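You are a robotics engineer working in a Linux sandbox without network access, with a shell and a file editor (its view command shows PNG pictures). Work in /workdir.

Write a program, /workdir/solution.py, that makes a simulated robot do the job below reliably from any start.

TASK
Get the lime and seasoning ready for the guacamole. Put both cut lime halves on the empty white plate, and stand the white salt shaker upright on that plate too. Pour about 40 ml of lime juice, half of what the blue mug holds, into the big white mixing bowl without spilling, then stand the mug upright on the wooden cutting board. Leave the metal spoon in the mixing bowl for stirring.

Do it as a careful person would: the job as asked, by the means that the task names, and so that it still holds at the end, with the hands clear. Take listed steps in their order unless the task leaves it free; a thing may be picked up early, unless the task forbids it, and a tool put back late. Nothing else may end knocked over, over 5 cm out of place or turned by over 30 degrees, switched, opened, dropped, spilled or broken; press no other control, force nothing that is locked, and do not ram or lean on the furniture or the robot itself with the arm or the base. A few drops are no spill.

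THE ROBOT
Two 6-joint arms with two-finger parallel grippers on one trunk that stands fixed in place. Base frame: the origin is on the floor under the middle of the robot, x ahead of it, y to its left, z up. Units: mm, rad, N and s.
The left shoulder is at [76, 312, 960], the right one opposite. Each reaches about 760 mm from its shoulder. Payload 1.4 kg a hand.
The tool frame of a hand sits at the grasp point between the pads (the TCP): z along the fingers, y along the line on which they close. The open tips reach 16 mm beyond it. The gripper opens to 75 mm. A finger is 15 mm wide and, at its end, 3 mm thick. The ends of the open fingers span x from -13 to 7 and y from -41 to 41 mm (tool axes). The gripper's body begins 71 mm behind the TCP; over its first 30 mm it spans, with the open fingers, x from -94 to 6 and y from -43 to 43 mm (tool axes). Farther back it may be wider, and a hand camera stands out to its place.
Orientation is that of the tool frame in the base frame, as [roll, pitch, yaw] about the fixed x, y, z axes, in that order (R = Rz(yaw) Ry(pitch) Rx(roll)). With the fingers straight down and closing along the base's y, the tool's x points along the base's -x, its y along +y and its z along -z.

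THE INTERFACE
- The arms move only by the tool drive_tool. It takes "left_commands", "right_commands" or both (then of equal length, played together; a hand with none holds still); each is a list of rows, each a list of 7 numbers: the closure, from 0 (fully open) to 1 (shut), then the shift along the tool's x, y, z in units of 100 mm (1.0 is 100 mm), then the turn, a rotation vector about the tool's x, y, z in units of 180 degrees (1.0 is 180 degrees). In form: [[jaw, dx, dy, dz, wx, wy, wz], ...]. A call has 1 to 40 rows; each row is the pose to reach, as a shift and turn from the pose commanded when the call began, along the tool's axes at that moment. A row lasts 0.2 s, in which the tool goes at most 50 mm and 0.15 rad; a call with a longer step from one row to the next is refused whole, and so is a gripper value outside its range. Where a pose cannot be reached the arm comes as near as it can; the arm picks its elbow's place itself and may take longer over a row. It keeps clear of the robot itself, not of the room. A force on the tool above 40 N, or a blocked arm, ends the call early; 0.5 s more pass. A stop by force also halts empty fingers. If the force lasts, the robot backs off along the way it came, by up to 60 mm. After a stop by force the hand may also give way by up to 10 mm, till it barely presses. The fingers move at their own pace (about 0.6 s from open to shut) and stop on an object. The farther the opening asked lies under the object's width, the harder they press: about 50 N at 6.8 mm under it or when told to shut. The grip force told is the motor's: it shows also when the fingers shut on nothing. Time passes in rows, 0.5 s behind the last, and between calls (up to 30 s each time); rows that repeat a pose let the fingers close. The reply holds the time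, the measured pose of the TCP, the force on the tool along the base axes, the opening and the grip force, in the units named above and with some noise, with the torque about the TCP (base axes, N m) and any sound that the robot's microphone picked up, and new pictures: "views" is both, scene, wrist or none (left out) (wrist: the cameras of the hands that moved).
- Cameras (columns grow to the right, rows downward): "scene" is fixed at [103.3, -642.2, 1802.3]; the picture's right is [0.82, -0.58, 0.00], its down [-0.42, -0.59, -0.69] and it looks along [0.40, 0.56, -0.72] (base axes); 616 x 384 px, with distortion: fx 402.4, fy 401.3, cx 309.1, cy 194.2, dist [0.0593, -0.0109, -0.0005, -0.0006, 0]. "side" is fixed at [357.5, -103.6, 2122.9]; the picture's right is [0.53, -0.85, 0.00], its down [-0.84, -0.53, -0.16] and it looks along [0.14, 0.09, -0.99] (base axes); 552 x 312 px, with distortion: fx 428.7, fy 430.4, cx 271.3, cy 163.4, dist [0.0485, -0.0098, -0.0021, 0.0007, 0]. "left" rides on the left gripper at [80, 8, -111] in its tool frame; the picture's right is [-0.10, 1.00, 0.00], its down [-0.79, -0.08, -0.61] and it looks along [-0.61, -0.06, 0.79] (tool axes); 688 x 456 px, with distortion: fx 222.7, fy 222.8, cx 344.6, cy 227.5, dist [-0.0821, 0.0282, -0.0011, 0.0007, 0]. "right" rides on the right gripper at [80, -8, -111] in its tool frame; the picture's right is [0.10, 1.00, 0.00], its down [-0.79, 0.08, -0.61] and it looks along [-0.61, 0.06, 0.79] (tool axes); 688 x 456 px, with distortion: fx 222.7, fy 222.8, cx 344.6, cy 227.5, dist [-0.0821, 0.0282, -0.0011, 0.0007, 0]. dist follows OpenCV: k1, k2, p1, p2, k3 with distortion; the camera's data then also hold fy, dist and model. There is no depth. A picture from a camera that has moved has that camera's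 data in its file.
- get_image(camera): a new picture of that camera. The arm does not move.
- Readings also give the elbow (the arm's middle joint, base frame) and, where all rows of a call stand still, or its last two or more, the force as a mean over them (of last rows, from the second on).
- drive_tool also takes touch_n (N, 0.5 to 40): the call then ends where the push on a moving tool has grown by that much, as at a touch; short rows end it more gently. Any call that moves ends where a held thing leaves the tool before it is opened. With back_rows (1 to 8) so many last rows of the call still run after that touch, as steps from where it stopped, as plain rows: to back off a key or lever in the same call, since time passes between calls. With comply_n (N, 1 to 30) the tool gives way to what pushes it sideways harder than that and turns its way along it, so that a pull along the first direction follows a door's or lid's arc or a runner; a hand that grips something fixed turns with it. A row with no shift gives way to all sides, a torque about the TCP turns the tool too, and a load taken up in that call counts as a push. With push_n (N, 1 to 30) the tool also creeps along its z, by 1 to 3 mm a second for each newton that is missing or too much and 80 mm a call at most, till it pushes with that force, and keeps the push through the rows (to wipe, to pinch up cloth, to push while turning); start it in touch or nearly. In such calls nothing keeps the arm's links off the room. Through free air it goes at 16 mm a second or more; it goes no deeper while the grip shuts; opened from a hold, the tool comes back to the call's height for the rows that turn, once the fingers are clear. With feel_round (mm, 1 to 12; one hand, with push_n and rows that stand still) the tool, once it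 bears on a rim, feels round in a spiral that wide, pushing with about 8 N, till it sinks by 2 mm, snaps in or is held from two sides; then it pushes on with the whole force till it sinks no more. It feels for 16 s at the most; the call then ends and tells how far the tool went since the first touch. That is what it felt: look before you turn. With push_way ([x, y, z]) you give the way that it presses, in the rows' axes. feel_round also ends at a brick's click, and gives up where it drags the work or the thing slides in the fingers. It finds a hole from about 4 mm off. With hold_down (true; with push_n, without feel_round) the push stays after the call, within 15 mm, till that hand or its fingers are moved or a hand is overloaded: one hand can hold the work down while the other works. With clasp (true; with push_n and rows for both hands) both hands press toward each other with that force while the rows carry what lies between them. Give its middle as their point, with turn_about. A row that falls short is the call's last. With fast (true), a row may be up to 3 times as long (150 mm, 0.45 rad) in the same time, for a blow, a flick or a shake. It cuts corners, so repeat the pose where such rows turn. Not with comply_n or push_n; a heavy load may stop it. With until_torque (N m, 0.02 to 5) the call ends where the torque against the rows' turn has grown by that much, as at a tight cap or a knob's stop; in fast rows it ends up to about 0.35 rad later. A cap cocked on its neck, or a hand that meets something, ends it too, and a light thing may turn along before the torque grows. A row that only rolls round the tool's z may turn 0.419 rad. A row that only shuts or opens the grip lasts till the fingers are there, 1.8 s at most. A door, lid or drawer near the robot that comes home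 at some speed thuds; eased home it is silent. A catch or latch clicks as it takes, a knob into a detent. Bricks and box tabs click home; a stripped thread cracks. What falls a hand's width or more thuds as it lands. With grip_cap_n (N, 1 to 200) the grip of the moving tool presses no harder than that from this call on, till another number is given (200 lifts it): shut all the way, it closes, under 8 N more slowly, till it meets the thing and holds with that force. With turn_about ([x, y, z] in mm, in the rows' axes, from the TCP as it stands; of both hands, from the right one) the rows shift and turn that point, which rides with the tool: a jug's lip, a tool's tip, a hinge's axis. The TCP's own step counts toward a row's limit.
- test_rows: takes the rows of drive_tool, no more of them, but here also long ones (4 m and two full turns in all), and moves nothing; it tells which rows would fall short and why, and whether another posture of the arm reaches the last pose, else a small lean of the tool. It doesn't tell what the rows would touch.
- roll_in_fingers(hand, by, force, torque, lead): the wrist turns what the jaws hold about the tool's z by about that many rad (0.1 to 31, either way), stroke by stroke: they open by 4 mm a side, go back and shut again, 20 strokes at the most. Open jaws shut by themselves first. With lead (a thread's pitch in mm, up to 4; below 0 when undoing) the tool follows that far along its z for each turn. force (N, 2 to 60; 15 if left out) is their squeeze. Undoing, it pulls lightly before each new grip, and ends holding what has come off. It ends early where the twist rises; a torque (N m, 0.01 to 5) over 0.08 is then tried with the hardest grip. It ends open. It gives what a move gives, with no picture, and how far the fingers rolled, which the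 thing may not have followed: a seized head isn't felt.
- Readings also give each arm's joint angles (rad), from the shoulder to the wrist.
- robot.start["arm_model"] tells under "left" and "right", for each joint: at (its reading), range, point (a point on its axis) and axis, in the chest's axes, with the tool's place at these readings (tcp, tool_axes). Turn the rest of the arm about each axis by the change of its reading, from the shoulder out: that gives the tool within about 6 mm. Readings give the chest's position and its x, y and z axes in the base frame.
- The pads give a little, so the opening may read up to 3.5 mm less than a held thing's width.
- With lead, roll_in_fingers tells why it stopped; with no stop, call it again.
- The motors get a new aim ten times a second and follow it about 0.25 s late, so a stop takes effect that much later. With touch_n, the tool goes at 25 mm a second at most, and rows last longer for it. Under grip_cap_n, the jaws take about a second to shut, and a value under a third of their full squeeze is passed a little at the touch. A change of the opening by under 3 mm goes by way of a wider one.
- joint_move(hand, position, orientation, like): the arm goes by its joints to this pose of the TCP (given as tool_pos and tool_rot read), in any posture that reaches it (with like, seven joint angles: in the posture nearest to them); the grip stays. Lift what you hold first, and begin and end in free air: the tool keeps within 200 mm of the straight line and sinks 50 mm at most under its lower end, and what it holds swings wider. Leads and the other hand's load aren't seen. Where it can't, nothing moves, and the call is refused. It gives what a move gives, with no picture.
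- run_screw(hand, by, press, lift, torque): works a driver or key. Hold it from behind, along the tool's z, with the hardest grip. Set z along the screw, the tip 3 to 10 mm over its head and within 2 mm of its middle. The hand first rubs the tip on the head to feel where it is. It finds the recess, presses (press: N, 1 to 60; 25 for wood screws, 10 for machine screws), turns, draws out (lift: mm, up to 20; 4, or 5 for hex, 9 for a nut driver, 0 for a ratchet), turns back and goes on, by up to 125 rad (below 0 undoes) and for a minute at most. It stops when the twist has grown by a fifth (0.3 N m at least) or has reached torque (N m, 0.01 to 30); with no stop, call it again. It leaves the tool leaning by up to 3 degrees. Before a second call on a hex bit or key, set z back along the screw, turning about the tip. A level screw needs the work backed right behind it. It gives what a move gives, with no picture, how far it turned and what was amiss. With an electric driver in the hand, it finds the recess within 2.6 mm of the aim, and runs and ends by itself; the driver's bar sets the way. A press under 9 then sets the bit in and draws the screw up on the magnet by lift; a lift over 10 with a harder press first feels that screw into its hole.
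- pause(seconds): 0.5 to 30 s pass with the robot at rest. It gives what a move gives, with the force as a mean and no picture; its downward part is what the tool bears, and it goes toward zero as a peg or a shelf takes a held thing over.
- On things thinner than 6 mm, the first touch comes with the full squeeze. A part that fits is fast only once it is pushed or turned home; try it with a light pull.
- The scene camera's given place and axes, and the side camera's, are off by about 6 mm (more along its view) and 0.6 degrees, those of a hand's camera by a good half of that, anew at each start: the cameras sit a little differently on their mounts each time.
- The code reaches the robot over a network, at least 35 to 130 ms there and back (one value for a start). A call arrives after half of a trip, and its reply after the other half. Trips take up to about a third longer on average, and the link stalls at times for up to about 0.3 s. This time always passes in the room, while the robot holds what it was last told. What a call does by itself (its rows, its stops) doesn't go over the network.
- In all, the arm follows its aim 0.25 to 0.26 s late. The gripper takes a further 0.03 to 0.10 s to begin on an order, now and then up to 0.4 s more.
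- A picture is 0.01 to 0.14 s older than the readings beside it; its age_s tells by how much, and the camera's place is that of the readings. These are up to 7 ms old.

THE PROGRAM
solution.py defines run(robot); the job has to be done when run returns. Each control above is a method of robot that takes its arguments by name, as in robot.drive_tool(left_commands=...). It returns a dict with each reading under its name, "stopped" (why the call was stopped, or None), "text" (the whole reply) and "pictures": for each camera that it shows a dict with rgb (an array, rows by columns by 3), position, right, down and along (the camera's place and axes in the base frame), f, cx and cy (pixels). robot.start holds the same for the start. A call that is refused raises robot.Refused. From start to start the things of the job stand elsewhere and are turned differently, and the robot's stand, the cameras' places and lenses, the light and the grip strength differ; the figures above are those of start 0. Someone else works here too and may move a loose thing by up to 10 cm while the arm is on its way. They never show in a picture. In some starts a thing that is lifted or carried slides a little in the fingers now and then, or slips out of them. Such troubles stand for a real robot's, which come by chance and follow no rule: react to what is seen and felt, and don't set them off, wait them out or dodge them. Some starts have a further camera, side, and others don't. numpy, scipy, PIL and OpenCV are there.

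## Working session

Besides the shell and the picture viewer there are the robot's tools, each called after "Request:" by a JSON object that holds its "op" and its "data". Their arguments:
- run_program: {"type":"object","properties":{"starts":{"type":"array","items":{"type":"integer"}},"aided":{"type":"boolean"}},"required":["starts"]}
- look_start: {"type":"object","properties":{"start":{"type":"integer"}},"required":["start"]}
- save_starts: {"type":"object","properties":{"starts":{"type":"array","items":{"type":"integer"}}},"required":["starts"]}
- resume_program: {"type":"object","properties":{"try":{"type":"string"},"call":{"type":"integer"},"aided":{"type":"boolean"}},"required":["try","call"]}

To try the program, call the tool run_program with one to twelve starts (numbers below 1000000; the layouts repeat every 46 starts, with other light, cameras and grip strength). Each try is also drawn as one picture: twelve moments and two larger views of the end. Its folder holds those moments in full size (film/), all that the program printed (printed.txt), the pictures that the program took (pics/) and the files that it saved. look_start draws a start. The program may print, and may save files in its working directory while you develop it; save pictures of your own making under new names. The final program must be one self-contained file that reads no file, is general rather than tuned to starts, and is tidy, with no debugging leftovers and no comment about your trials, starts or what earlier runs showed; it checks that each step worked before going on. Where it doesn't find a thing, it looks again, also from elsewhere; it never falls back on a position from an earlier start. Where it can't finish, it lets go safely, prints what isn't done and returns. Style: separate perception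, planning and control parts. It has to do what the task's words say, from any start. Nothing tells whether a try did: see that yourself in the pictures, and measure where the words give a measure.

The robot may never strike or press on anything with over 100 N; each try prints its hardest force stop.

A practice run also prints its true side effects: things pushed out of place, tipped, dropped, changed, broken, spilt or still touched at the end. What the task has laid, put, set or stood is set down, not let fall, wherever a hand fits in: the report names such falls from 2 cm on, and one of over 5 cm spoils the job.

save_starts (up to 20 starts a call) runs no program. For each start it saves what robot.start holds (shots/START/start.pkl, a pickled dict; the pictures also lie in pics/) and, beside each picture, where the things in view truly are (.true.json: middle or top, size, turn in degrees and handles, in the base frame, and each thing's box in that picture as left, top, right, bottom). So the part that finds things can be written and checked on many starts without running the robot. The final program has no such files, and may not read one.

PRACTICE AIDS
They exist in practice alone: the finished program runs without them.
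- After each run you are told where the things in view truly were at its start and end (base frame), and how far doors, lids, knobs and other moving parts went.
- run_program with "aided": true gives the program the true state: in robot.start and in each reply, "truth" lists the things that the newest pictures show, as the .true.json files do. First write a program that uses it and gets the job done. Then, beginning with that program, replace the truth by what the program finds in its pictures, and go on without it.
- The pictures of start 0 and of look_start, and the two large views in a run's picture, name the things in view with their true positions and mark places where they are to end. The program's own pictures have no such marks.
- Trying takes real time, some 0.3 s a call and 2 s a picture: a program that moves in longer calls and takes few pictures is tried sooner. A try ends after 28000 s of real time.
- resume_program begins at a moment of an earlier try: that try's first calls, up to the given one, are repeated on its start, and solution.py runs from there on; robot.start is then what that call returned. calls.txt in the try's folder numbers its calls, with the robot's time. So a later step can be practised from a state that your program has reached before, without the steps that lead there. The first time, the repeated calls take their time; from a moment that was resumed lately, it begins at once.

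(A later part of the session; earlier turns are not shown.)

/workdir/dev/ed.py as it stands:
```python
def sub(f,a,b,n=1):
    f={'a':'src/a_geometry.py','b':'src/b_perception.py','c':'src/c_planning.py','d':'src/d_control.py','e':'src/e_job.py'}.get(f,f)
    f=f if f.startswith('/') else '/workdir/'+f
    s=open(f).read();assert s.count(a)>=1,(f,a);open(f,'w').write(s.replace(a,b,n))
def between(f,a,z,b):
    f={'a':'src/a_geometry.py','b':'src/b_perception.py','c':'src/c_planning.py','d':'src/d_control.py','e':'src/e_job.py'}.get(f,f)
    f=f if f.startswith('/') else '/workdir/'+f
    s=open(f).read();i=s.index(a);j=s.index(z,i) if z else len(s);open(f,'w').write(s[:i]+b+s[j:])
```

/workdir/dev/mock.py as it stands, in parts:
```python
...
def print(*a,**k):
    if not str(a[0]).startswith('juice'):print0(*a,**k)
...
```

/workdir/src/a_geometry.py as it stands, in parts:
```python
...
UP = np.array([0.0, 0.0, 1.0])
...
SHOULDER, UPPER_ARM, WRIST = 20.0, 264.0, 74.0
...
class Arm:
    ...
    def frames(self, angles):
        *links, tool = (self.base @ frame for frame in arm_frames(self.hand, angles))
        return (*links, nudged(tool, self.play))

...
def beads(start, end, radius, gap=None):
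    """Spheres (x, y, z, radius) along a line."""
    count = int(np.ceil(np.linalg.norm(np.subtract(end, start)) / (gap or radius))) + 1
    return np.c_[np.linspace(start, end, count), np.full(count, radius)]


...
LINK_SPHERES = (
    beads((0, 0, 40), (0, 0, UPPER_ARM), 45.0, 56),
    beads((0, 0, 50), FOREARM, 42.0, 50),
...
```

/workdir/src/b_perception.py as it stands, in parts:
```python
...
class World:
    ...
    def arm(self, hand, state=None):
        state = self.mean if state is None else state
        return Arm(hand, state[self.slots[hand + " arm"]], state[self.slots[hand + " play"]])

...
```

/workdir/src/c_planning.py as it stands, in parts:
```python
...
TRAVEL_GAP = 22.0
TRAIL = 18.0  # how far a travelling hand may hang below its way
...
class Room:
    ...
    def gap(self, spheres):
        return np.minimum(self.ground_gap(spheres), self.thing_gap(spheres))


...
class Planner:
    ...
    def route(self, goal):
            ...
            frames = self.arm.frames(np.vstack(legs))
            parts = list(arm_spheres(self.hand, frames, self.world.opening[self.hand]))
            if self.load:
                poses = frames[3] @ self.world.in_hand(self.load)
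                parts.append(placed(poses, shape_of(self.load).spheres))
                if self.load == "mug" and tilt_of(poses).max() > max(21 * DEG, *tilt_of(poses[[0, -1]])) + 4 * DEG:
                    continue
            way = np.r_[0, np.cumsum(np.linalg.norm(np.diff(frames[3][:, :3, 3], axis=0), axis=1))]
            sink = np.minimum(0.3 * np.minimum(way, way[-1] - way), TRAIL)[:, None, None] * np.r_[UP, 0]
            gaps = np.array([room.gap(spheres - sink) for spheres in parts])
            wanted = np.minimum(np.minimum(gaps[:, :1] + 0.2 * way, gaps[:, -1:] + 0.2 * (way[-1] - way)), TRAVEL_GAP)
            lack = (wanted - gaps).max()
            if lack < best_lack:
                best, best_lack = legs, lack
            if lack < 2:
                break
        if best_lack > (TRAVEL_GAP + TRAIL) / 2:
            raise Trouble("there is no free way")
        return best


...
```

```bash
cd /workdir; export OMP_NUM_THREADS=1 OPENBLAS_NUM_THREADS=1; cp src/c_planning.py /tmp/c_keep.py; sed -i 's/^        if best_lack > (TRAVEL_GAP + TRAIL) \/ 2:/        if best_lack > 4: print("LACK", self.hand, self.load, round(best_lack), len(best), self.arm.frames(start)[3][:3,3], self.arm.frames(goal)[3][:3,3])\n&/' src/c_planning.py; (timeout 570 python dev/mock.py "range(0,46,2)" > /tmp/m1.txt 2>&1 &) ; (sleep 5; cp /tmp/c_keep.py src/c_planning.py) & timeout 570 python dev/mock.py "range(1,46,2)" > /tmp/m2.txt 2>&1; sleep 5; cat /tmp/m1.txt /tmp/m2.txt | grep -E 'LACK|!!' | cut -c1-150; wc -l /tmp/m?.txt; grep -c LACK src/c_planning.py
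```

```text
LACK right first lime 5 5 [ 542.  -181.2 1020.8] [ 595.  -416.6 1006.8]
LACK right second lime 7 5 [ 606.  -187.2 1020.8] [ 655.2 -419.8 1006.8]
LACK right None 8 3 [ 636.2 -417.3  997.8] [ 701.2 -199.7 1057.9]
LACK right salt 8 5 [ 729.7 -195.9 1075. ] [ 614.7 -464.9 1061. ]
LACK left mug 10 2 [ 432.8   24.7 1054.3] [ 684.9   66.9 1109.9]
LACK left mug 13 2 [ 684.9   66.9 1109.9] [ 476.4 -128.4 1054.3]
LACK left None 5 5 [ 460.4 -112.4 1042.2] [ 578.1  131.6 1010.5]
LACK left spoon 6 3 [ 590.5  167.5 1020.2] [ 498.9   28.8 1018.7]
LACK left None 5 2 [ 499.    47.2 1010.4] [ 270.  380. 1150.]
LACK right spoon 5 2 [ 478.3  -51.5 1011.6] [ 600.2  -68.4 1117.6]
LACK right None 6 2 [ 575.5  -58.9 1101.4] [ 590.   -27.9 1085.2]
LACK right None 4 5 [ 590.   -27.9 1085.2] [ 270. -380. 1150.]
LACK right first lime 5 5 [ 542.  -181.2 1020.8] [ 597.  -405.6 1006.8]
LACK right second lime 7 5 [ 606.  -187.2 1020.8] [ 657.2 -408.8 1006.8]
LACK right None 9 2 [ 638.2 -406.3  997.8] [ 712.2 -197.7 1057.9]
LACK right salt 10 5 [ 740.7 -193.9 1075. ] [ 616.7 -453.9 1061. ]
LACK left mug 10 2 [ 485.6   71.8 1054.6] [ 684.2   66.9 1110.3]
LACK left mug 10 2 [ 684.2   66.9 1110.3] [ 475.3 -127.3 1054.6]
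LACK left None 4 5 [ 457.9 -109.9 1040.6] [ 564.1  147.4 1010.5]
LACK left spoon 7 3 [ 512.8  185.8 1011.6] [ 594.3   35.7 1117.6]
LACK left None 8 2 [ 585.5   60.6 1101.4] [ 270.  380. 1150.]
LACK right None 4 5 [ 270. -380. 1150.] [ 590.   -27.9 1085.2]
LACK right None 4 5 [ 590.   -27.9 1085.2] [ 270. -380. 1150.]
LACK left None 5 2 [ 270.  380. 1150.] [ 574.8   84.1 1013.8]
LACK left None 5 2 [ 548.2   13.3 1011.8] [ 270.  380. 1150.]
LACK right None 5 2 [ 270. -380. 1150.] [ 548.2  -18.3 1013.8]
LACK right first lime 7 2 [ 564.7   -8.7 1020.8] [ 601.6 -195.  1006.8]
LACK left None 7 2 [ 270.  380. 1150.] [ 634.8   79.8 1011.1]
LACK left second lime 8 5 [ 655.    71.4 1020.5] [ 563.3    4.5 1020.5]
LACK right second lime 7 3 [ 563.9   -9.2 1020.6] [ 657.  -218.3 1006.6]
LACK left mug 8 2 [ 510.3  234.9 1051.8] [ 697.1  172.  1108.1]
LACK left mug 10 2 [ 697.1  172.  1108.1] [ 516.9   46.4 1051.8]
LACK left None 6 3 [ 498.9   56.7 1041.6] [ 619.1  387.2 1009.3]
LACK left spoon 5 5 [ 571.   443.1 1010.6] [ 654.5  296.7 1119.2]
LACK left None 5 2 [ 641.8  216.6 1085.9] [ 270.  380. 1150.]
4 30s fir* 0.6 l p46 h0 > l p46 h0 | fir 0.6 r p46 h0 > r p46 h-11 | sec* 2.0 l p53 h-1 > l p53 h0 | sec 1.4 r p50 h0 > r p50 h-8 | !!the salt is out 
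LACK right first lime 6 2 [ 542.  -181.2 1020.8] [ 628.  -397.6 1006.8]
LACK right None 5 2 [ 610.3 -390.3  997.8] [ 585.1 -192.8 1012.3]
LACK right second lime 7 5 [ 605.1 -187.5 1020.6] [ 669.7 -442.  1006.6]
LACK right None 7 3 [ 649.7 -436.7  996.3] [ 640.7 -211.3 1052.4]
LACK right salt 7 3 [ 664.4 -208.2 1063.7] [ 673.2 -393.  1049.7]
LACK left mug 10 2 [ 463.4   13.4 1054.3] [ 684.9   66.9 1109.9]
LACK left mug 13 2 [ 684.9   66.9 1109.9] [ 476.4 -128.4 1054.3]
LACK left None 5 2 [ 460.4 -112.4 1042.2] [ 531.9  141.6 1010.5]
LACK left spoon 7 2 [ 482.4  194.4 1011.6] [ 594.3   35.7 1117.6]
LACK left None 8 2 [ 585.5   60.6 1101.4] [ 270.  380. 1150.]
LACK right None 4 5 [ 270. -380. 1150.] [ 590.   -27.9 1085.2]
LACK right None 4 5 [ 590.   -27.9 1085.2] [ 270. -380. 1150.]
LACK right None 4 2 [ 528.3 -432.5  999.5] [ 590.6 -191.3 1015.5]
LACK right second lime 5 5 [ 607.2 -186.9 1021. ] [ 604.4 -444.8 1007. ]
LACK right None 8 5 [ 587.4 -447.1  999.5] [ 724.  -213.8 1061.1]
LACK right salt 10 5 [ 754.2 -209.8 1080.8] [ 556.2 -487.8 1066.8]
LACK right mug 9 2 [ 438.6  -22.2 1054.3] [ 626.4   39.8 1109.9]
LACK right mug 8 2 [ 626.4   39.8 1109.9] [ 456.7 -246.6 1054.3]
LACK left None 5 2 [ 270.  380. 1150.] [ 555.8  142.  1010.5]
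LACK left spoon 4 3 [ 567.   184.3 1019.2] [ 480.5   68.4 1019.2]
LACK left None 4 2 [ 480.5   87.6 1010.2] [ 270.  380. 1150.]
LACK right None 5 2 [ 270. -380. 1150.] [ 480.5  -37.  1010.2]
LACK right spoon 6 5 [ 480.5  -18.7 1010.6] [ 587.4  -52.3 1116.6]
LACK right None 7 2 [ 562.7  -42.9 1100.5] [ 590.   -27.9 1085.2]
LACK right None 4 5 [ 590.   -27.9 1085.2] [ 270. -380. 1150.]
LACK right None 5 2 [ 548.7 -379.   999.5] [ 590.6 -141.3 1015.5]
LACK right second lime 6 5 [ 607.2 -136.9 1021. ] [ 623.6 -396.7 1007. ]
LACK right None 7 3 [ 608.8 -388.2  999.5] [ 688.2 -191.7 1057.9]
LACK right salt 7 1 [ 716.7 -187.9 1075. ] [ 599.9 -344.5 1061. ]
LACK left mug 10 2 [ 437.3   19.  1051.8] [ 628.9  -14.1 1108.1]
LACK left mug 10 2 [ 628.9  -14.1 1108.1] [ 477.6  -79.6 1051.8]
LACK left spoon 5 5 [ 470.1  235.5 1010.6] [ 625.6  124.9 1119.2]
LACK left None 5 2 [ 590.1   51.9 1085.9] [ 270.  380. 1150.]
LACK right second lime 6 5 [ 606.  -187.2 1020.8] [ 628.5 -434.6 1006.8]
LACK right None 9 2 [ 610.  -439.5  997.8] [ 718.2 -247.7 1057.9]
LACK right salt 10 5 [ 746.7 -243.9 1075. ] [ 587.7 -474.9 1061. ]
LACK left mug 10 2 [ 480.7   63.1 1054.3] [ 625.2  -58.3 1109.9]
LACK left mug 12 2 [ 625.2  -58.3 1109.9] [ 476.4 -128.4 1054.3]
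LACK left None 4 5 [ 460.4 -112.4 1042.2] [ 591.8  154.  1014.1]
LACK left spoon 7 5 [ 597.8  179.7 1011.6] [ 601.7   51.2 1117.6]
LACK left None 9 2 [ 576.8   42.3 1101.4] [ 270.  380. 1150.]
LACK right None 4 5 [ 270. -380. 1150.] [ 590.   -27.9 1085.2]
LACK right None 4 5 [ 590.   -27.9 1085.2] [ 270. -380. 1150.]
LACK right None 4 3 [ 519.3 -440.5  999.5] [ 590.6 -191.3 1015.5]
LACK right second lime 5 5 [ 607.2 -186.9 1021. ] [ 595.7 -454.3 1007. ]
LACK right None 6 3 [ 579.1 -458.7  999.5] [ 604. -274. 1056.]
LACK right salt 5 3 [ 624.7 -274.  1064.3] [ 560.8 -494.  1050.3]
LACK left mug 12 2 [ 498.9  -53.4 1054.3] [ 684.9   66.9 1109.9]
LACK left mug 13 2 [ 684.9   66.9 1109.9] [ 476.4 -128.4 1054.3]
LACK left None 5 5 [ 460.4 -112.4 1042.2] [ 622.   161.2 1009.3]
LACK left spoon 6 5 [ 637.3  191.1 1019.2] [ 475.4   23.8 1019.2]
LACK left None 4 5 [ 477.9   42.7 1010.2] [ 270.  380. 1150.]
LACK right spoon 6 3 [ 464.4  -59.8 1011.6] [ 600.2  -68.4 1117.6]
LACK right None 6 2 [ 575.5  -58.9 1101.4] [ 590.   -27.9 1085.2]
LACK right None 4 5 [ 590.   -27.9 1085.2] [ 270. -380. 1150.]
LACK right first lime 5 2 [ 542.  -181.2 1020.8] [ 597.  -445.6 1006.8]
LACK right second lime 7 5 [ 606.  -187.2 1020.8] [ 640.2 -488.7 1006.8]
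LACK right None 7 2 [ 622.5 -481.4  997.8] [ 671.1 -278.5 1048.9]
LACK right salt 8 2 [ 696.7 -271.6 1063.1] [ 644.6 -432.3 1049.1]
LACK right mug 9 2 [ 466.8  -44.4 1054.3] [ 626.4   39.8 1109.9]
LACK right mug 8 2 [ 626.4   39.8 1109.9] [ 456.7 -246.6 1054.3]
LACK left None 6 2 [ 270.  380. 1150.] [ 599.1  130.  1009.3]
LACK left spoon 7 5 [ 569.6  160.  1011.6] [ 601.7   51.2 1117.6]
LACK left None 9 2 [ 576.8   42.3 1101.4] [ 270.  380. 1150.]
LACK right None 4 5 [ 270. -380. 1150.] [ 590.   -27.9 1085.2]
LACK right None 4 5 [ 590.   -27.9 1085.2] [ 270. -380. 1150.]
LACK left first lime 7 5 [ 490.7  170.3 1020.6] [ 577.2  -47.3 1006.6]
LACK left None 7 2 [558.  -39.3 996.3] [ 543.9  169.2 1017.3]
LACK right second lime 6 5 [ 466.    88.  1020.6] [ 619.4  -93.7 1006.6]
LACK right None 7 2 [598.8 -91.  996.3] [ 270. -380. 1150.]
LACK left salt 9 1 [ 617.7  134.6 1063.1] [ 623.3  -38.3 1049.1]
LACK left None 6 2 [ 598.8  -28.2 1032.9] [ 384.   277.6 1078.1]
LACK left mug 4 2 [ 436.7  193.1 1050.8] [ 637.7  414.4 1107.1]
LACK left mug 4 2 [ 637.7  414.4 1107.1] [ 416.6  136.9 1050.8]
LACK left None 4 3 [ 401.1  143.3 1043.5] [ 521.5  472.  1023. ]
LACK left spoon 7 5 [ 499.3  518.7 1011.6] [ 727.6  282.8 1116.1]
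LACK left None 5 3 [ 697.2  297.8 1088.5] [ 562.2  300.  1101. ]
LACK right first lime 7 2 [ 591.7 -229.6 1020.8] [ 619.  -472.6 1006.8]
LACK right None 5 3 [ 601.3 -465.3  997.8] [ 634.2 -238.5 1012.3]
LACK right second lime 8 5 [ 654.7 -235.7 1020.6] [ 649.4 -516.3 1006.6]
LACK right None 8 3 [ 631.5 -505.9  996.3] [ 701.2 -234.7 1057.9]
LACK right salt 7 5 [ 729.7 -230.9 1075. ] [ 667.4 -468.  1061. ]
LACK left None 6 2 [ 270.  380. 1150.] [ 535.5    7.9 1043.6]
LACK left None 4 2 [ 487.8  -21.  1041.6] [ 270.  380. 1150.]
LACK right mug 7 5 [ 506.7  -23.4 1054.3] [ 647.4  -15.4 1109.9]
LACK right mug 7 5 [ 647.4  -15.4 1109.9] [ 506.1 -287.5 1054.3]
LACK left None 5 2 [ 270.  380. 1150.] [ 580.8   90.9 1014.1]
LACK left spoon 6 5 [ 634.4  112.5 1018.3] [ 517.9   66.4 1017.4]
LACK left None 5 2 [ 517.5   87.5 1006.8] [ 270.  380. 1150.]
LACK right None 6 2 [ 270. -380. 1150.] [ 509.8  -54.7 1010.2]
LACK right spoon 8 5 [ 512.2  -36.5 1010.6] [ 636.9  -65.4 1124.1]
LACK right None 6 2 [ 621.3  -83.4 1110.9] [ 623.1 -110.3 1092.5]
LACK left first lime 7 5 [ 490.7  173.7 1020.6] [ 560.6  -71.6 1006.6]
LACK left None 8 2 [544.2 -59.  996.3] [ 540.6  173.3 1015.5]
LACK right second lime 6 5 [ 466.7   88.7 1020.8] [ 625.   -97.1 1006.8]
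LACK right None 6 2 [ 607.3 -104.5  997.8] [ 270. -380. 1150.]
LACK left salt 8 5 [ 638.5   94.9 1063.1] [ 579.8 -121.9 1049.1]
LACK left None 8 2 [ 556.9 -108.7 1032.9] [ 404.6  368.4 1045.5]
LACK left mug 4 2 [ 415.6  355.8 1050.8] [ 661.3  262.3 1107.1]
LACK left mug 4 2 [ 661.3  262.3 1107.1] [ 416.6  136.9 1050.8]
LACK left None 5 3 [ 401.1  143.3 1043.5] [ 554.9  531.  1026.4]
LACK left spoon 5 2 [ 547.1  510.5 1010.6] [ 540.6  349.5 1119.2]
LACK right first lime 5 2 [ 543.7  -82.3 1021. ] [ 576.8 -319.  1007. ]
LACK right None 6 2 [ 559.7 -319.   999.5] [ 588.8  -96.1 1013.8]
LACK right second lime 7 3 [ 606.5  -88.8 1020.8] [ 632.9 -337.6 1006.8]
LACK right None 8 5 [ 615.2 -330.3  997.8] [ 693.   -85.8 1061.1]
LACK right salt 10 5 [ 721.1  -74.1 1080.8] [ 602.9 -289.3 1066.8]
LACK left mug 7 2 [ 471.8  248.7 1051.8] [ 643.6   24.  1108.1]
LACK left mug 7 2 [ 643.6   24.  1108.1] [ 471.8  -36.3 1051.8]
LACK left None 6 3 [ 455.3  -23.7 1041.6] [ 608.9  246.7 1009.3]
LACK left second lime 6 5 [ 505.6  316.  1020.8] [ 567.4    8.3 1006.8]
LACK left None 7 3 [557.8  24.9 997.8] [ 560.  280. 1056.]
LACK left None 5 2 [ 558.9   76.4 1040. ] [ 381.2  417.6 1045.5]
LACK left None 4 3 [ 405.7  273.  1043.5] [ 474.1  611.2 1010.5]
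LACK left spoon 6 5 [ 465.1  627.4 1011.6] [ 682.2  538.8 1116.4]
LACK left None 5 3 [ 654.2  519.8 1088.8] [ 526.1  425.6 1101. ]
LACK right first lime 5 2 [ 543.2 -180.9 1021. ] [ 577.2 -439.1 1007. ]
LACK right second lime 6 5 [ 606.  -187.2 1020.8] [ 636.1 -443.4 1006.8]
LACK right None 9 5 [ 616.9 -443.4  997.8] [ 688.4 -194.2 1057.9]
LACK right salt 9 5 [ 711.1 -176.7 1075. ] [ 595.5 -484.  1061. ]
LACK right mug 8 2 [ 465.4 -242.2 1054.3] [ 682.9  -86.8 1109.9]
LACK right mug 7 2 [ 682.9  -86.8 1109.9] [ 456.7 -246.6 1054.3]
LACK left None 4 2 [ 270.  380. 1150.] [ 539.9  137.9 1010.5]
LACK left spoon 4 2 [ 541.4  179.  1021. ] [ 462.6   65.3 1019.5]
LACK right None 4 2 [ 270. -380. 1150.] [ 462.4  -30.2 1013.1]
LACK right spoon 7 5 [ 464.4  -14.8 1011.6] [ 593.2  -52.7 1117.6]
LACK right None 8 2 [ 583.7  -77.4 1101.4] [ 571.1  -42.6 1110.8]
LACK right None 4 2 [ 499.3 -405.5  999.5] [ 590.6 -191.3 1015.5]
LACK right second lime 5 3 [ 607.2 -186.9 1021. ] [ 576.2 -420.7 1007. ]
LACK right None 7 5 [ 560.3 -427.2  999.5] [ 715.  -191.8 1061.1]
LACK right salt 9 5 [ 745.2 -187.8 1080.8] [ 527.2 -460.8 1066.8]
LACK right mug 9 2 [ 487.8  -13.8 1054.3] [ 682.9  -86.8 1109.9]
LACK right mug 7 2 [ 682.9  -86.8 1109.9] [ 456.7 -246.6 1054.3]
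LACK left None 6 2 [ 270.  380. 1150.] [ 566.9  143.5 1010.5]
LACK left spoon 5 3 [ 576.9  173.8 1019.2] [ 480.5   68.4 1019.2]
LACK left None 4 2 [ 480.5   87.6 1010.2] [ 270.  380. 1150.]
LACK right None 5 2 [ 270. -380. 1150.] [ 480.5  -37.  1010.2]
LACK right spoon 6 5 [ 480.5  -18.7 1010.6] [ 587.4  -52.3 1116.6]
LACK right None 7 2 [ 562.7  -42.9 1100.5] [ 590.   -27.9 1085.2]
LACK right None 4 5 [ 590.   -27.9 1085.2] [ 270. -380. 1150.]
LACK right first lime 8 3 [ 592.  -131.2 1020.8] [ 646.6 -383.  1006.8]
LACK right None 7 3 [ 627.4 -383.   997.8] [ 632.3 -129.3 1011.1]
LACK right second lime 8 5 [ 654.  -132.2 1020.5] [ 701.4 -357.8 1006.5]
LACK right None 8 3 [ 679.7 -355.   995.1] [ 628.7 -216.3 1052.4]
LACK right salt 6 5 [ 652.4 -213.2 1063.7] [ 686.1 -406.7 1049.7]
LACK right None 5 2 [ 662.5 -403.6 1036.4] [ 270. -380. 1150.]
LACK left mug 8 5 [ 506.9   94.1 1054.6] [ 714.2  157.3 1110.3]
LACK left mug 8 5 [ 714.2  157.3 1110.3] [ 519.2  -84.3 1054.6]
LACK left None 5 5 [ 499.7  -69.3 1040.6] [ 606.   177.1 1022.4]
LACK left spoon 6 5 [ 647.6  217.  1019.2] [ 514.4   75.3 1017.8]
LACK right spoon 9 2 [ 510.3   -8.7 1011.6] [ 661.4  -44.1 1113.4]
LACK right None 7 5 [ 632.4  -42.  1093.9] [ 270. -380. 1150.]
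LACK left None 6 2 [ 270.  380. 1150.] [ 645.6   75.1 1070.9]
LACK left None 6 2 [ 645.6   75.1 1070.9] [ 270.  380. 1150.]
LACK right first lime 5 2 [ 542.5  -82.8 1020.8] [ 624.6 -315.  1006.8]
LACK right None 5 5 [ 605.4 -315.   997.8] [ 586.5  -97.1 1012.3]
LACK right second lime 7 5 [ 605.6  -89.1 1020.6] [ 680.1 -289.9 1006.6]
LACK right None 8 2 [ 659.5 -287.2  996.3] [ 669.1 -130.5 1048.9]
LACK right salt 7 5 [ 694.7 -123.6 1063.1] [ 663.  -343.2 1049.1]
LACK left mug 8 2 [ 478.1  197.9 1051.8] [ 643.6   24.  1108.1]
LACK left mug 7 2 [ 643.6   24.  1108.1] [ 471.8  -36.3 1051.8]
LACK left None 5 5 [ 455.3  -23.7 1041.6] [ 600.4  231.  1010.5]
LACK left first lime 6 2 [ 493.2  174.9 1021. ] [ 482.8  -68.8 1007. ]
LACK left None 5 2 [470.6 -56.6 999.5] [ 540.6  173.3 1015.5]
LACK right second lime 6 1 [ 466.7   88.7 1020.8] [ 482.5 -145.5 1006.8]
LACK left None 6 2 [ 270.  380. 1150.] [ 689.8  163.  1057.9]
LACK left salt 8 5 [ 718.5  163.  1075. ] [ 528.6  -91.2 1061. ]
LACK left mug 4 2 [ 637.7  414.4 1107.1] [ 416.6  136.9 1050.8]
LACK left None 5 3 [ 401.1  143.3 1043.5] [ 580.7  479.  1035. ]
LACK left spoon 5 2 [ 548.   524.4 1010.6] [ 540.6  349.5 1119.2]
LACK right first lime 6 2 [ 542.  -181.2 1020.8] [ 628.  -397.6 1006.8]
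LACK right None 5 2 [ 610.3 -390.3  997.8] [ 585.1 -192.8 1012.3]
LACK right second lime 7 5 [ 605.1 -187.5 1020.6] [ 669.7 -442.  1006.6]
LACK right None 10 5 [ 649.7 -436.7  996.3] [ 727.  -181.8 1061.1]
LACK right salt 11 5 [ 752.8 -170.4 1079.6] [ 662.9 -384.1 1066.8]
LACK right mug 10 2 [ 464.9   29.9 1054.3] [ 682.9  -86.8 1109.9]
LACK right mug 7 2 [ 682.9  -86.8 1109.9] [ 456.7 -246.6 1054.3]
LACK left None 4 2 [ 270.  380. 1150.] [ 548.4  127.  1010.5]
LACK left spoon 4 3 [ 559.1  161.4 1019.2] [ 480.5   68.4 1019.2]
LACK left None 4 2 [ 480.5   87.6 1010.2] [ 270.  380. 1150.]
LACK right None 5 2 [ 270. -380. 1150.] [ 480.5  -37.  1010.2]
LACK right spoon 6 5 [ 480.5  -18.7 1010.6] [ 587.4  -52.3 1116.6]
LACK right None 7 2 [ 562.7  -42.9 1100.5] [ 590.   -27.9 1085.2]
LACK right None 4 5 [ 590.   -27.9 1085.2] [ 270. -380. 1150.]
LACK right second lime 6 3 [ 509.1    9.2 1021. ] [ 585.4 -199.6 1007. ]
LACK right None 6 3 [ 573.3 -211.7  999.5] [ 566.3   13.3 1052.4]
LACK right salt 5 5 [ 583.1   30.1 1063.7] [ 566.2 -249.3 1049.7]
LACK right first lime 6 2 [ 542.  -181.2 1020.8] [ 614.  -438.6 1006.8]
LACK right None 5 5 [ 596.3 -431.3  997.8] [ 585.1 -192.8 1012.3]
LACK right second lime 7 5 [ 605.1 -187.5 1020.6] [ 655.7 -483.  1006.6]
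LACK right None 8 2 [ 635.7 -477.7  996.3] [ 676.4 -193.2 1057.9]
< truncated lines 228-266 >
...4] [ 270.  380. 1150.]
LACK right spoon 5 2 [ 478.3  -51.5 1011.6] [ 600.2  -68.4 1117.6]
LACK right None 6 2 [ 575.5  -58.9 1101.4] [ 590.   -27.9 1085.2]
LACK right None 4 5 [ 590.   -27.9 1085.2] [ 270. -380. 1150.]
LACK right first lime 6 2 [ 542.  -181.2 1020.8] [ 628.  -397.6 1006.8]
LACK right None 5 2 [ 610.3 -390.3  997.8] [ 585.1 -192.8 1012.3]
LACK right second lime 7 5 [ 605.1 -187.5 1020.6] [ 669.7 -442.  1006.6]
LACK right None 7 3 [ 649.7 -436.7  996.3] [ 669.  -228.8 1048.9]
LACK right salt 7 2 [ 695.2 -225.3 1063.1] [ 672.  -392.9 1049.1]
LACK right mug 9 2 [ 471.6  -30.  1054.3] [ 626.4   39.8 1109.9]
LACK right mug 8 2 [ 626.4   39.8 1109.9] [ 456.7 -246.6 1054.3]
LACK left spoon 8 5 [ 472.4  177.5 1011.6] [ 594.3   35.7 1117.6]
LACK left None 8 2 [ 585.5   60.6 1101.4] [ 270.  380. 1150.]
LACK right None 4 5 [ 270. -380. 1150.] [ 590.   -27.9 1085.2]
LACK right None 4 5 [ 590.   -27.9 1085.2] [ 270. -380. 1150.]
LACK right first lime 5 2 [ 542.  -181.2 1020.8] [ 621.  -410.6 1006.8]
LACK right None 5 5 [ 603.3 -403.3  997.8] [ 585.1 -192.8 1012.3]
LACK right second lime 7 5 [ 605.1 -187.5 1020.6] [ 662.7 -455.  1006.6]
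LACK right None 8 2 [ 642.7 -449.7  996.3] [ 710.  -189.8 1061.1]
LACK right salt 9 5 [ 738.1 -178.1 1080.8] [ 657.6 -393.7 1066.8]
LACK right mug 9 2 [ 458.5  -38.6 1054.3] [ 626.4   39.8 1109.9]
LACK right mug 8 2 [ 626.4   39.8 1109.9] [ 456.7 -246.6 1054.3]
LACK left None 5 2 [ 270.  380. 1150.] [ 549.5  127.5 1010.5]
LACK left spoon 5 2 [ 552.5  174.7 1021. ] [ 462.6   65.3 1019.5]
LACK right None 4 2 [ 270. -380. 1150.] [ 462.4  -30.2 1013.1]
LACK right spoon 7 5 [ 464.4  -14.8 1011.6] [ 593.2  -52.7 1117.6]
LACK right None 8 2 [ 583.7  -77.4 1101.4] [ 571.1  -42.6 1110.8]
LACK right None 4 2 [ 554.3 -403.5  999.5] [ 587.5 -142.2 1013.8]
LACK right second lime 6 5 [ 606.  -137.2 1020.8] [ 629.5 -417.6 1006.8]
LACK right None 6 3 [ 611.  -422.5  997.8] [ 667.1 -236.5 1048.9]
LACK right salt 7 2 [ 692.7 -229.6 1063.1] [ 593.7 -450.4 1049.1]
LACK left mug 11 2 [ 397.6   15.4 1051.8] [ 628.9  -14.1 1108.1]
LACK left mug 10 2 [ 628.9  -14.1 1108.1] [ 477.6  -79.6 1051.8]
LACK left None 5 3 [ 463.   -65.  1041.6] [ 606.2  203.4 1009.3]
LACK left spoon 5 5 [ 570.8  226.  1010.6] [ 590.3   36.7 1119.2]
LACK left None 6 2 [ 577.2   53.3 1108.6] [ 590.1   51.9 1085.9]
LACK left None 5 2 [ 590.1   51.9 1085.9] [ 270.  380. 1150.]
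LACK right first lime 8 2 [ 592.  -131.2 1020.8] [ 641.6 -404.  1006.8]
LACK right None 6 3 [ 622.4 -404.   997.8] [ 635.1 -142.8 1012.3]
LACK right second lime 8 5 [ 655.1 -137.5 1020.6] [ 686.3 -373.5 1006.6]
LACK right None 10 2 [ 665.5 -373.5  996.3] [ 733.3 -170.2 1058.5]
LACK right salt 9 1 [ 764.8 -166.  1080.4] [ 538.3 -167.5 1080.4]
LACK right salt 7 1 [ 558.2 -162.1 1063.1] [ 688.9 -423.8 1049.1]
LACK left None 4 2 [ 270.  380. 1150.] [ 483.2  -87.8 1042.6]
LACK left mug 8 5 [ 506.9  -94.1 1054.6] [ 714.2  157.3 1110.3]
LACK left mug 8 5 [ 714.2  157.3 1110.3] [ 519.2  -84.3 1054.6]
LACK left None 6 2 [ 499.7  -69.3 1040.6] [ 623.   201.9 1014.1]
LACK left spoon 6 5 [ 670.3  238.7 1018.3] [ 515.2   77.1 1017. ]
LACK right spoon 9 2 [ 510.3   -8.7 1011.6] [ 661.4  -44.1 1113.4]
LACK right None 7 5 [ 632.4  -42.  1093.9] [ 270. -380. 1150.]
LACK left None 6 2 [ 270.  380. 1150.] [ 645.6   75.1 1070.9]
LACK left None 6 2 [ 645.6   75.1 1070.9] [ 270.  380. 1150.]
LACK right first lime 6 2 [ 542.  -181.2 1020.8] [ 628.  -397.6 1006.8]
LACK right None 5 2 [ 610.3 -390.3  997.8] [ 585.1 -192.8 1012.3]
LACK right second lime 7 5 [ 605.1 -187.5 1020.6] [ 669.7 -442.  1006.6]
LACK right None 7 3 [ 649.7 -436.7  996.3] [ 684.  -255.8 1048.9]
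LACK right salt 9 2 [ 710.2 -252.3 1063.1] [ 672.  -392.9 1049.1]
LACK left None 4 2 [ 270.  380. 1150.] [ 520.8   92.5 1044.2]
LACK left mug 11 2 [ 525.5   70.3 1054.3] [ 625.2  -58.3 1109.9]
LACK left mug 12 2 [ 625.2  -58.3 1109.9] [ 476.4 -128.4 1054.3]
LACK left None 4 5 [ 460.4 -112.4 1042.2] [ 573.2  132.4 1010.5]
LACK left spoon 5 5 [ 585.7  164.2 1020.2] [ 498.9   28.8 1018.7]
LACK left None 5 2 [ 499.    47.2 1010.4] [ 270.  380. 1150.]
LACK right spoon 5 2 [ 478.3  -51.5 1011.6] [ 600.2  -68.4 1117.6]
LACK right None 6 2 [ 575.5  -58.9 1101.4] [ 590.   -27.9 1085.2]
LACK right None 4 5 [ 590.   -27.9 1085.2] [ 270. -380. 1150.]
LACK right None 4 2 [ 270. -380. 1150.] [ 476.7   56.2 1013.8]
LACK right first lime 5 2 [ 493.2   65.8 1020.8] [ 535.  -190.4 1006.8]
LACK right None 6 2 [ 517.3 -197.7  997.8] [ 540.9   45.2 1012.3]
LACK right second lime 6 5 [ 557.4   57.9 1020.6] [ 595.1 -190.7 1006.6]
LACK right None 9 2 [ 576.  -198.7  996.3] [ 631.9   53.9 1061.1]
LACK right salt 11 3 [ 653.4   75.4 1080.8] [ 547.9 -145.  1066.8]
LACK left mug 5 2 [ 411.7   87.5 1050.8] [ 650.3  317.1 1107.1]
LACK left mug 5 2 [ 650.3  317.1 1107.1] [ 424.9   51.3 1050.8]
LACK left spoon 8 5 [ 514.6  451.  1011.6] [ 732.6  187.7 1115. ]
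LACK left None 6 3 [ 700.9  199.7 1087.4] [ 556.9  216.7 1101. ]
LACK right None 4 2 [ 553.3 -398.5  999.5] [ 590.6 -191.3 1015.5]
LACK right second lime 6 5 [ 607.2 -186.9 1021. ] [ 629.3 -409.4 1007. ]
LACK right None 6 3 [ 612.2 -409.4  999.5] [ 652.7 -189.3 1052.4]
LACK right salt 6 5 [ 676.4 -186.2 1063.7] [ 593.4 -452.2 1049.7]
LACK right None 5 3 [ 569.7 -455.3 1036.4] [ 516.8  -94.4 1044.2]
LACK right mug 9 2 [ 520.   -71.9 1054.3] [ 626.4   39.8 1109.9]
LACK right mug 8 2 [ 626.4   39.8 1109.9] [ 456.7 -246.6 1054.3]
LACK left None 5 5 [ 270.  380. 1150.] [ 620.1  144.3 1009.3]
LACK left spoon 6 5 [ 636.2  173.5 1019.2] [ 480.5   68.4 1019.2]
LACK left None 4 2 [ 480.5   87.6 1010.2] [ 270.  380. 1150.]
LACK right None 5 2 [ 270. -380. 1150.] [ 480.5  -37.  1010.2]
LACK right spoon 6 5 [ 480.5  -18.7 1010.6] [ 587.4  -52.3 1116.6]
LACK right None 7 2 [ 562.7  -42.9 1100.5] [ 590.   -27.9 1085.2]
LACK right None 4 5 [ 590.   -27.9 1085.2] [ 270. -380. 1150.]
LACK right None 4 2 [ 545.3 -404.5  999.5] [ 590.6 -191.3 1015.5]
LACK right second lime 6 5 [ 607.2 -186.9 1021. ] [ 621.4 -416.8 1007. ]
LACK right None 6 2 [ 604.4 -419.1  999.5] [ 629.7 -262.3 1052.4]
LACK right salt 5 2 [ 653.4 -259.2 1063.7] [ 585.4 -458.2 1049.7]
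LACK right mug 10 2 [ 507.5   -4.6 1054.3] [ 682.9  -86.8 1109.9]
LACK right mug 7 2 [ 682.9  -86.8 1109.9] [ 456.7 -246.6 1054.3]
LACK left None 5 2 [ 270.  380. 1150.] [ 548.   119.3 1010.5]
LACK left spoon 4 3 [ 559.6  149.  1019.2] [ 480.5   68.4 1019.2]
LACK left None 4 2 [ 480.5   87.6 1010.2] [ 270.  380. 1150.]
LACK right None 5 2 [ 270. -380. 1150.] [ 480.5  -37.  1010.2]
LACK right spoon 6 5 [ 480.5  -18.7 1010.6] [ 587.4  -52.3 1116.6]
LACK right None 7 2 [ 562.7  -42.9 1100.5] [ 590.   -27.9 1085.2]
LACK right None 4 5 [ 590.   -27.9 1085.2] [ 270. -380. 1150.]
LACK right first lime 6 2 [ 542.  -181.2 1020.8] [ 622.  -422.6 1006.8]
LACK right None 5 5 [ 604.3 -415.3  997.8] [ 585.1 -192.8 1012.3]
LACK right second lime 7 5 [ 605.1 -187.5 1020.6] [ 663.7 -467.  1006.6]
LACK right None 9 2 [ 643.7 -461.7  996.3] [ 716.  -180.8 1061.1]
LACK right salt 10 5 [ 744.1 -169.1 1080.8] [ 658.6 -405.7 1066.8]
LACK right mug 9 2 [ 473.2  -54.7 1054.3] [ 626.4   39.8 1109.9]
LACK right mug 8 2 [ 626.4   39.8 1109.9] [ 456.7 -246.6 1054.3]
LACK left spoon 7 3 [ 483.6  184.9 1011.6] [ 594.3   35.7 1117.6]
LACK left None 8 2 [ 585.5   60.6 1101.4] [ 270.  380. 1150.]
LACK right None 4 5 [ 270. -380. 1150.] [ 590.   -27.9 1085.2]
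LACK right None 4 5 [ 590.   -27.9 1085.2] [ 270. -380. 1150.]
LACK right None 5 2 [ 525.7 -291.   999.5] [ 543.5  -48.2 1015.5]
LACK right second lime 6 3 [ 558.3  -39.6 1021. ] [ 601.5 -274.5 1007. ]
LACK right None 5 3 [ 587.9 -284.9  999.5] [ 594.5  -49.5 1052.4]
LACK right salt 7 2 [ 616.5  -40.4 1063.7] [ 581.5 -321.2 1049.7]
LACK left mug 5 2 [ 447.6  215.8 1050.8] [ 662.8  217.6 1107.1]
LACK left mug 7 2 [ 662.8  217.6 1107.1] [ 424.9  -18.7 1050.8]
LACK right None 4 2 [ 551.3 -414.5  999.5] [ 590.6 -191.3 1015.5]
LACK right second lime 6 5 [ 607.2 -186.9 1021. ] [ 627.3 -425.4 1007. ]
LACK right None 8 2 [ 610.2 -425.4  999.5] [ 703.2 -197.7 1057.9]
LACK right salt 8 5 [ 731.7 -193.9 1075. ] [ 585.7 -468.9 1061. ]
LACK right mug 10 2 [ 498.9 -181.6 1054.3] [ 626.4   39.8 1109.9]
LACK right mug 8 2 [ 626.4   39.8 1109.9] [ 456.7 -246.6 1054.3]
LACK left None 5 2 [ 270.  380. 1150.] [ 546.6  129.  1010.5]
LACK right None 4 2 [ 270. -380. 1150.] [ 462.4  -30.2 1013.1]
LACK right spoon 7 5 [ 464.4  -14.8 1011.6] [ 593.2  -52.7 1117.6]
LACK right None 8 2 [ 583.7  -77.4 1101.4] [ 571.1  -42.6 1110.8]
LACK left first lime 7 5 [ 540.7  123.7 1020.6] [ 524.6 -117.6 1006.6]
LACK left None 7 2 [ 508.2 -105.   996.3] [ 587.5  124.2 1013.8]
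LACK left second lime 5 1 [ 606.   119.2 1020.8] [ 514.7   53.7 1020.8]
LACK right None 5 2 [ 270. -380. 1150.] [ 503.    30.3 1015.5]
LACK right second lime 6 3 [ 516.6   40.7 1021. ] [ 590.2 -142.7 1007. ]
LACK left None 4 5 [ 270.  380. 1150.] [ 640.   124.8 1048.9]
LACK left salt 8 5 [ 666.2  121.3 1063.1] [ 546.6 -164.2 1049.1]
LACK left None 8 5 [ 527.9 -145.5 1032.9] [ 454.6  331.9 1078.1]
LACK left mug 6 2 [ 470.3  330.6 1050.8] [ 666.5  214.5 1107.1]
LACK left mug 6 2 [ 666.5  214.5 1107.1] [ 470.3   94.4 1050.8]
LACK left spoon 5 5 [ 535.8  455.1 1010.6] [ 591.8  309.3 1119.2]
LACK right first lime 5 2 [ 543.2 -180.9 1021. ] [ 584.2 -425.1 1007. ]
LACK right second lime 6 5 [ 606.  -187.2 1020.8] [ 643.1 -429.4 1006.8]
LACK right None 7 3 [ 623.9 -429.4  997.8] [ 657.8 -190.2 1057.9]
LACK right salt 9 2 [ 678.1 -169.9 1075. ] [ 602.7 -472.9 1061. ]
LACK right mug 8 2 [ 505.9  -90.1 1054.3] [ 626.4   39.8 1109.9]
LACK right mug 8 2 [ 626.4   39.8 1109.9] [ 456.7 -246.6 1054.3]
LACK left None 4 5 [ 270.  380. 1150.] [ 579.   156.9 1010.5]
LACK left spoon 5 3 [ 599.7  187.6 1019.2] [ 480.5   68.4 1019.2]
LACK left None 4 2 [ 480.5   87.6 1010.2] [ 270.  380. 1150.]
LACK right None 5 2 [ 270. -380. 1150.] [ 480.5  -37.  1010.2]
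LACK right spoon 6 5 [ 480.5  -18.7 1010.6] [ 587.4  -52.3 1116.6]
LACK right None 7 2 [ 562.7  -42.9 1100.5] [ 590.   -27.9 1085.2]
LACK right None 4 5 [ 590.   -27.9 1085.2] [ 270. -380. 1150.]
LACK right first lime 6 1 [ 542.  -181.2 1020.8] [ 617.  -396.6 1006.8]
LACK right None 4 5 [ 599.3 -389.3  997.8] [ 585.1 -192.8 1012.3]
LACK right second lime 9 3 [ 605.1 -187.5 1020.6] [ 658.7 -441.  1006.6]
LACK right None 7 2 [ 638.7 -435.7  996.3] [ 627.4 -273.  1052.4]
LACK right salt 5 1 [ 651.2 -273.  1063.7] [ 662.6 -389.9 1049.7]
LACK left mug 12 2 [ 469.6   88.2 1054.3] [ 625.2  -58.3 1109.9]
LACK left mug 12 2 [ 625.2  -58.3 1109.9] [ 476.4 -128.4 1054.3]
LACK left None 4 3 [ 460.4 -112.4 1042.2] [ 545.   124.7 1010.5]
LACK left spoon 7 5 [ 511.9  176.6 1011.6] [ 601.7   51.2 1117.6]
LACK left None 9 2 [ 576.8   42.3 1101.4] [ 270.  380. 1150.]
LACK right None 4 5 [ 270. -380. 1150.] [ 590.   -27.9 1085.2]
LACK right None 4 5 [ 590.   -27.9 1085.2] [ 270. -380. 1150.]
LACK right first lime 5 2 [ 543.2 -180.9 1021. ] [ 580.2 -431.1 1007. ]
LACK right second lime 6 5 [ 606.  -187.2 1020.8] [ 639.1 -435.4 1006.8]
LACK right None 9 5 [ 619.9 -435.4  997.8] [ 738.6 -189.9 1057.9]
LACK right salt 10 1 [ 769.4 -181.7 1079.9] [ 496.1 -256.4 1079.9]
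LACK right salt 5 1 [ 510.3 -254.5 1064.3] [ 606.2 -472.  1050.3]
LACK right mug 8 2 [ 465.4 -242.2 1054.3] [ 682.9  -86.8 1109.9]
LACK right mug 7 2 [ 682.9  -86.8 1109.9] [ 456.7 -246.6 1054.3]
LACK right None 4 2 [ 270. -380. 1150.] [ 462.4  -30.2 1013.1]
LACK right spoon 7 5 [ 464.4  -14.8 1011.6] [ 593.2  -52.7 1117.6]
LACK right None 8 2 [ 583.7  -77.4 1101.4] [ 571.1  -42.6 1110.8]
LACK right None 8 2 [ 270. -380. 1150.] [ 522.8  104.  1011.1]
LACK right first lime 8 5 [ 541.8  115.  1020.5] [ 563.5 -170.  1006.5]
LACK left None 6 2 [ 270.  380. 1150.] [ 586.7  111.9 1013.8]
LACK left second lime 5 5 [ 605.7  114.4 1020.8] [ 514.7   53.7 1020.8]
LACK right None 4 1 [ 270. -380. 1150.] [ 500.5   28.3 1013.8]
LACK right second lime 6 5 [ 515.6   39.9 1020.8] [ 625.5 -161.4 1006.8]
LACK right None 6 2 [ 607.  -156.5  997.8] [ 270. -380. 1150.]
LACK left None 7 5 [ 270.  380. 1150.] [ 672.8  115.  1057.9]
LACK left salt 10 3 [ 701.5  115.  1075. ] [ 587.5 -112.7 1061. ]
LACK left None 5 2 [ 562.7  -98.4 1041.9] [ 445.7  223.6 1043.6]
LACK left mug 5 2 [ 466.4  222.5 1051.8] [ 679.1  361.5 1108.1]
LACK left mug 6 2 [ 679.1  361.5 1108.1] [ 466.9   96.4 1051.8]
LACK left None 5 3 [ 574.2  288.2 1106.9] [ 589.8  264.2 1129.5]
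LACK right None 5 2 [ 270. -380. 1150.] [ 526.7    6.2 1013.8]
LACK right first lime 6 3 [ 543.2   15.8 1020.8] [ 624.6 -215.  1006.8]
LACK right None 8 2 [ 605.4 -215.   997.8] [ 588.5   -1.1 1012.3]
LACK right second lime 8 5 [ 606.4    9.3 1020.6] [ 680.1 -240.1 1006.6]
LACK right None 8 2 [ 659.5 -242.8  996.3] [ 645.5    2.2 1061.1]
LACK right salt 10 2 [ 671.8   17.5 1080.8] [ 651.6 -189.1 1066.8]
LACK left mug 6 2 [ 462.   240.6 1051.8] [ 678.5  118.8 1108.1]
LACK left mug 8 2 [ 678.5  118.8 1108.1] [ 466.9   26.4 1051.8]
LACK left None 5 3 [ 448.9   36.7 1041.6] [ 615.4  338.3 1009.3]
LACK left None 4 5 [ 577.4  175.  1108.6] [ 605.5  173.8 1101. ]
LACK left None 4 5 [ 605.5  173.8 1101. ] [ 270.  380. 1150.]
LACK right first lime 5 2 [ 543.7  -82.3 1021. ] [ 548.8 -326.  1007. ]
LACK right None 6 5 [ 531.7 -326.   999.5] [ 584.8  -70.2 1011.1]
LACK right second lime 7 5 [ 603.7  -79.4 1019.6] [ 602.3 -349.3 1006.5]
LACK left mug 6 2 [ 457.8  162.5 1051.8] [ 676.4  167.4 1108.1]
LACK left mug 7 2 [ 676.4  167.4 1108.1] [ 471.8  -36.3 1051.8]
LACK right first lime 5 2 [ 543.7  -82.3 1021. ] [ 566.8 -350.  1007. ]
LACK right None 6 2 [ 549.7 -350.   999.5] [ 588.8  -96.1 1013.8]
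LACK right second lime 7 3 [ 606.5  -88.8 1020.8] [ 624.5 -365.8 1006.8]
LACK right None 7 2 [ 609.3 -354.1  997.8] [ 668.1 -139.5 1048.9]
LACK right salt 7 5 [ 693.7 -132.6 1063.1] [ 605.2 -317.3 1049.1]
LACK left mug 7 2 [ 466.9  173.6 1051.8] [ 643.6   24.  1108.1]
LACK left mug 7 2 [ 643.6   24.  1108.1] [ 471.8  -36.3 1051.8]
LACK left None 4 3 [ 455.3  -23.7 1041.6] [ 561.8  249.8 1010.5]
LACK left None 4 2 [ 576.6   94.3 1108.6] [ 589.6   93.8 1085.9]
LACK right None 4 2 [ 270. -380. 1150.] [ 476.7   56.2 1013.8]
LACK right first lime 5 2 [ 493.2   65.8 1020.8] [ 550.  -206.4 1006.8]
LACK right None 6 2 [ 532.3 -213.7  997.8] [ 540.9   45.2 1012.3]
LACK right second lime 6 5 [ 557.4   57.9 1020.6] [ 610.1 -206.7 1006.6]
LACK left None 7 2 [ 270.  380. 1150.] [ 663.8   66.  1057.9]
LACK left salt 9 5 [ 692.5   66.  1075. ] [ 572.5 -149.7 1061. ]
LACK left None 7 2 [ 547.7 -135.4 1041.9] [ 435.1  274.3 1078.1]
LACK left mug 6 2 [ 411.7   87.5 1050.8] [ 661.9  162.3 1107.1]
LACK left mug 6 2 [ 661.9  162.3 1107.1] [ 424.9   51.3 1050.8]
LACK left None 5 3 [ 411.6   61.5 1043.5] [ 564.5  380.8 1010.5]
LACK left spoon 8 5 [ 533.5  430.1 1011.6] [ 732.6  187.7 1115. ]
LACK left None 6 3 [ 700.9  199.7 1087.4] [ 556.9  216.7 1101. ]
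  271 /tmp/m1.txt
  264 /tmp/m2.txt
  535 total
0
```

```bash
cd /workdir/dev && python - <<'E'
from ed import *
sub('c','''            sink = np.minimum(0.3 * np.minimum(way, way[-1] - way), TRAIL)[:, None, None] * np.r_[UP, 0]
            gaps = np.array([room.gap(spheres - sink) for spheres in parts])
''','''            gaps = np.array([room.gap(spheres - [0, 0, TRAIL, 0]) for spheres in parts])
''')
sub('c','(TRAVEL_GAP + TRAIL) / 2','0.7 * TRAVEL_GAP')
E
cd /workdir; export OMP_NUM_THREADS=1 OPENBLAS_NUM_THREADS=1; cp src/c_planning.py /tmp/c_keep.py; sed -i 's/^        if best_lack > 0.7 \* TRAVEL_GAP:/        print("LACK", self.hand, self.load, round(best_lack), len(best), self.arm.frames(start)[3][:3,3], self.arm.frames(goal)[3][:3,3])\n&/' src/c_planning.py; (timeout 570 python dev/mock.py "range(0,46,2)" > /tmp/m1.txt 2>&1 &) ; (sleep 5; cp /tmp/c_keep.py src/c_planning.py) & timeout 570 python dev/mock.py "range(1,46,2)" > /tmp/m2.txt 2>&1; sleep 5; cat /tmp/m1.txt /tmp/m2.txt | grep  '!!' | cut -c1-150; cat /tmp/m?.txt | grep LACK | sed 's/first //;s/second //' | awk '{print "lack",$4}' | sort -k2 -n | uniq -c | tr '\n' ';';  cat /tmp/m?.txt | grep LACK | sed 's/first //;s/second //' | awk '{print "legs",$5}' | sort | uniq -c; cat /tmp/m?.txt | grep LACK | sed 's/first //;s/second //' | awk '$4>6' | head; grep -c LACK src/c_planning.py
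```

```text
4 30s fir* 0.6 l p46 h0 > l p46 h0 | fir 0.6 r p46 h0 > r p46 h-11 | sec* 2.0 l p53 h-1 > l p53 h0 | sec 1.4 r p50 h0 > r p50 h-8 | !!the salt is out 
      2 lack 0;      3 lack 1;    115 lack 2;     76 lack 3;     87 lack 4;    165 lack 5;    143 lack 6;     90 lack 7;     69 lack 8;     31 lack 9;     14 lack 10;      8 lack 11;      5 lack 12;    141 legs 1
    368 legs 2
    119 legs 3
    180 legs 5
LACK right None 8 3 [ 636.2 -417.3  997.8] [ 701.2 -199.7 1057.9]
LACK right salt 7 5 [ 729.7 -195.9 1075. ] [ 614.7 -464.9 1061. ]
LACK left mug 9 2 [ 432.8   24.7 1054.3] [ 684.9   66.9 1109.9]
LACK left mug 12 2 [ 684.9   66.9 1109.9] [ 476.4 -128.4 1054.3]
LACK right None 7 2 [ 575.5  -58.9 1101.4] [ 590.   -27.9 1085.2]
LACK right None 9 2 [ 638.2 -406.3  997.8] [ 712.2 -197.7 1057.9]
LACK right salt 7 5 [ 740.7 -193.9 1075. ] [ 616.7 -453.9 1061. ]
LACK left mug 10 2 [ 485.6   71.8 1054.6] [ 684.2   66.9 1110.3]
LACK left mug 10 2 [ 684.2   66.9 1110.3] [ 475.3 -127.3 1054.6]
LACK left None 8 1 [ 585.5   60.6 1101.4] [ 270.  380. 1150.]
0
```

```bash
cd /workdir/dev && python - <<'E'
from ed import *
sub('a','beads((0, 0, 40), (0, 0, UPPER_ARM), 45.0, 56)','beads((0, 0, 152), (0, 0, UPPER_ARM), 45.0, 56)')
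E
cd /workdir; cat > dev/lack.sh <<'E'
cd /workdir; export OMP_NUM_THREADS=1 OPENBLAS_NUM_THREADS=1; cp src/c_planning.py /tmp/c_keep.py; sed -i 's/^        if best_lack > .*:/        print("LACK", self.hand, self.load, round(best_lack), len(best), self.arm.frames(start)[3][:3,3], self.arm.frames(goal)[3][:3,3])\n&/' src/c_planning.py; (timeout 570 python dev/mock.py "range(0,46,2)" > /tmp/m1.txt 2>&1 &) ; (sleep 5; cp /tmp/c_keep.py src/c_planning.py) & timeout 570 python dev/mock.py "range(1,46,2)" > /tmp/m2.txt 2>&1; sleep 15; cat /tmp/m1.txt /tmp/m2.txt | grep  '!!' | cut -c1-150; cat /tmp/m?.txt | grep LACK | sed 's/first //;s/second //' | awk '{print "lack",$4}' | sort -k2 -n | uniq -c | tr '\n' ';';  cat /tmp/m?.txt | grep LACK | sed 's/first //;s/second //' | awk '{print "legs",$5}' | sort | uniq -c; cat /tmp/m?.txt | grep LACK | sed 's/first //;s/second //' | awk '$4>4' | head -12; grep -c LACK src/c_planning.py
E
bash dev/lack.sh; grep -n "spheres" src/b*.py | head
```

```text
4 14s fir* 0.6 l p46 h8 > l p46 h0 | fir 0.6 r p46 h0 > r p46 h-11 | sec* 2.0 l p53 h-1 > l p53 h0 | sec 1.4 r p50 h0 > r p50 h-8 | !!the salt is out 
      6 lack -23;      2 lack -22;      2 lack -21;      1 lack -20;      5 lack -19;      6 lack -18;      4 lack -17;      6 lack -16;      5 lack -15;     20 lack -14;     25 lack -13;     13 lack -12;     14 lack -11;     14 lack -10;      3 lack -9;     11 lack -8;     21 lack -7;     57 lack -6;     33 lack -5;     19 lack -4;     35 lack -3;     24 lack -2;     51 lack -1;    324 lack 0;     95 lack 1;     42 lack 2;      5 lack 3;      2 lack 4;      1 lack 11;    435 legs 1
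    245 legs 2
    166 legs 3
LACK left mug 11 2 [ 397.6   15.4 1051.8] [ 628.9  -14.1 1108.1]
0
92:    def cover(self, solids, spheres):
93:        """Draw (solid, pose, colour) and the arms' spheres into a depth picture."""
97:        for centre, radius in ((sphere[:3], sphere[3]) for sphere in spheres):
173:        self.leaning_spoon = []  # its spheres, once it has been let go in the bowl
245:    def spheres(self, hand):
246:        return np.vstack(arm_spheres(hand, self.arm(hand).frames(self.angles(hand)), self.opening[hand]))
296:        spheres = []
303:                spheres += list(self.spheres(hand))
304:        view.cover(solids, spheres)
```

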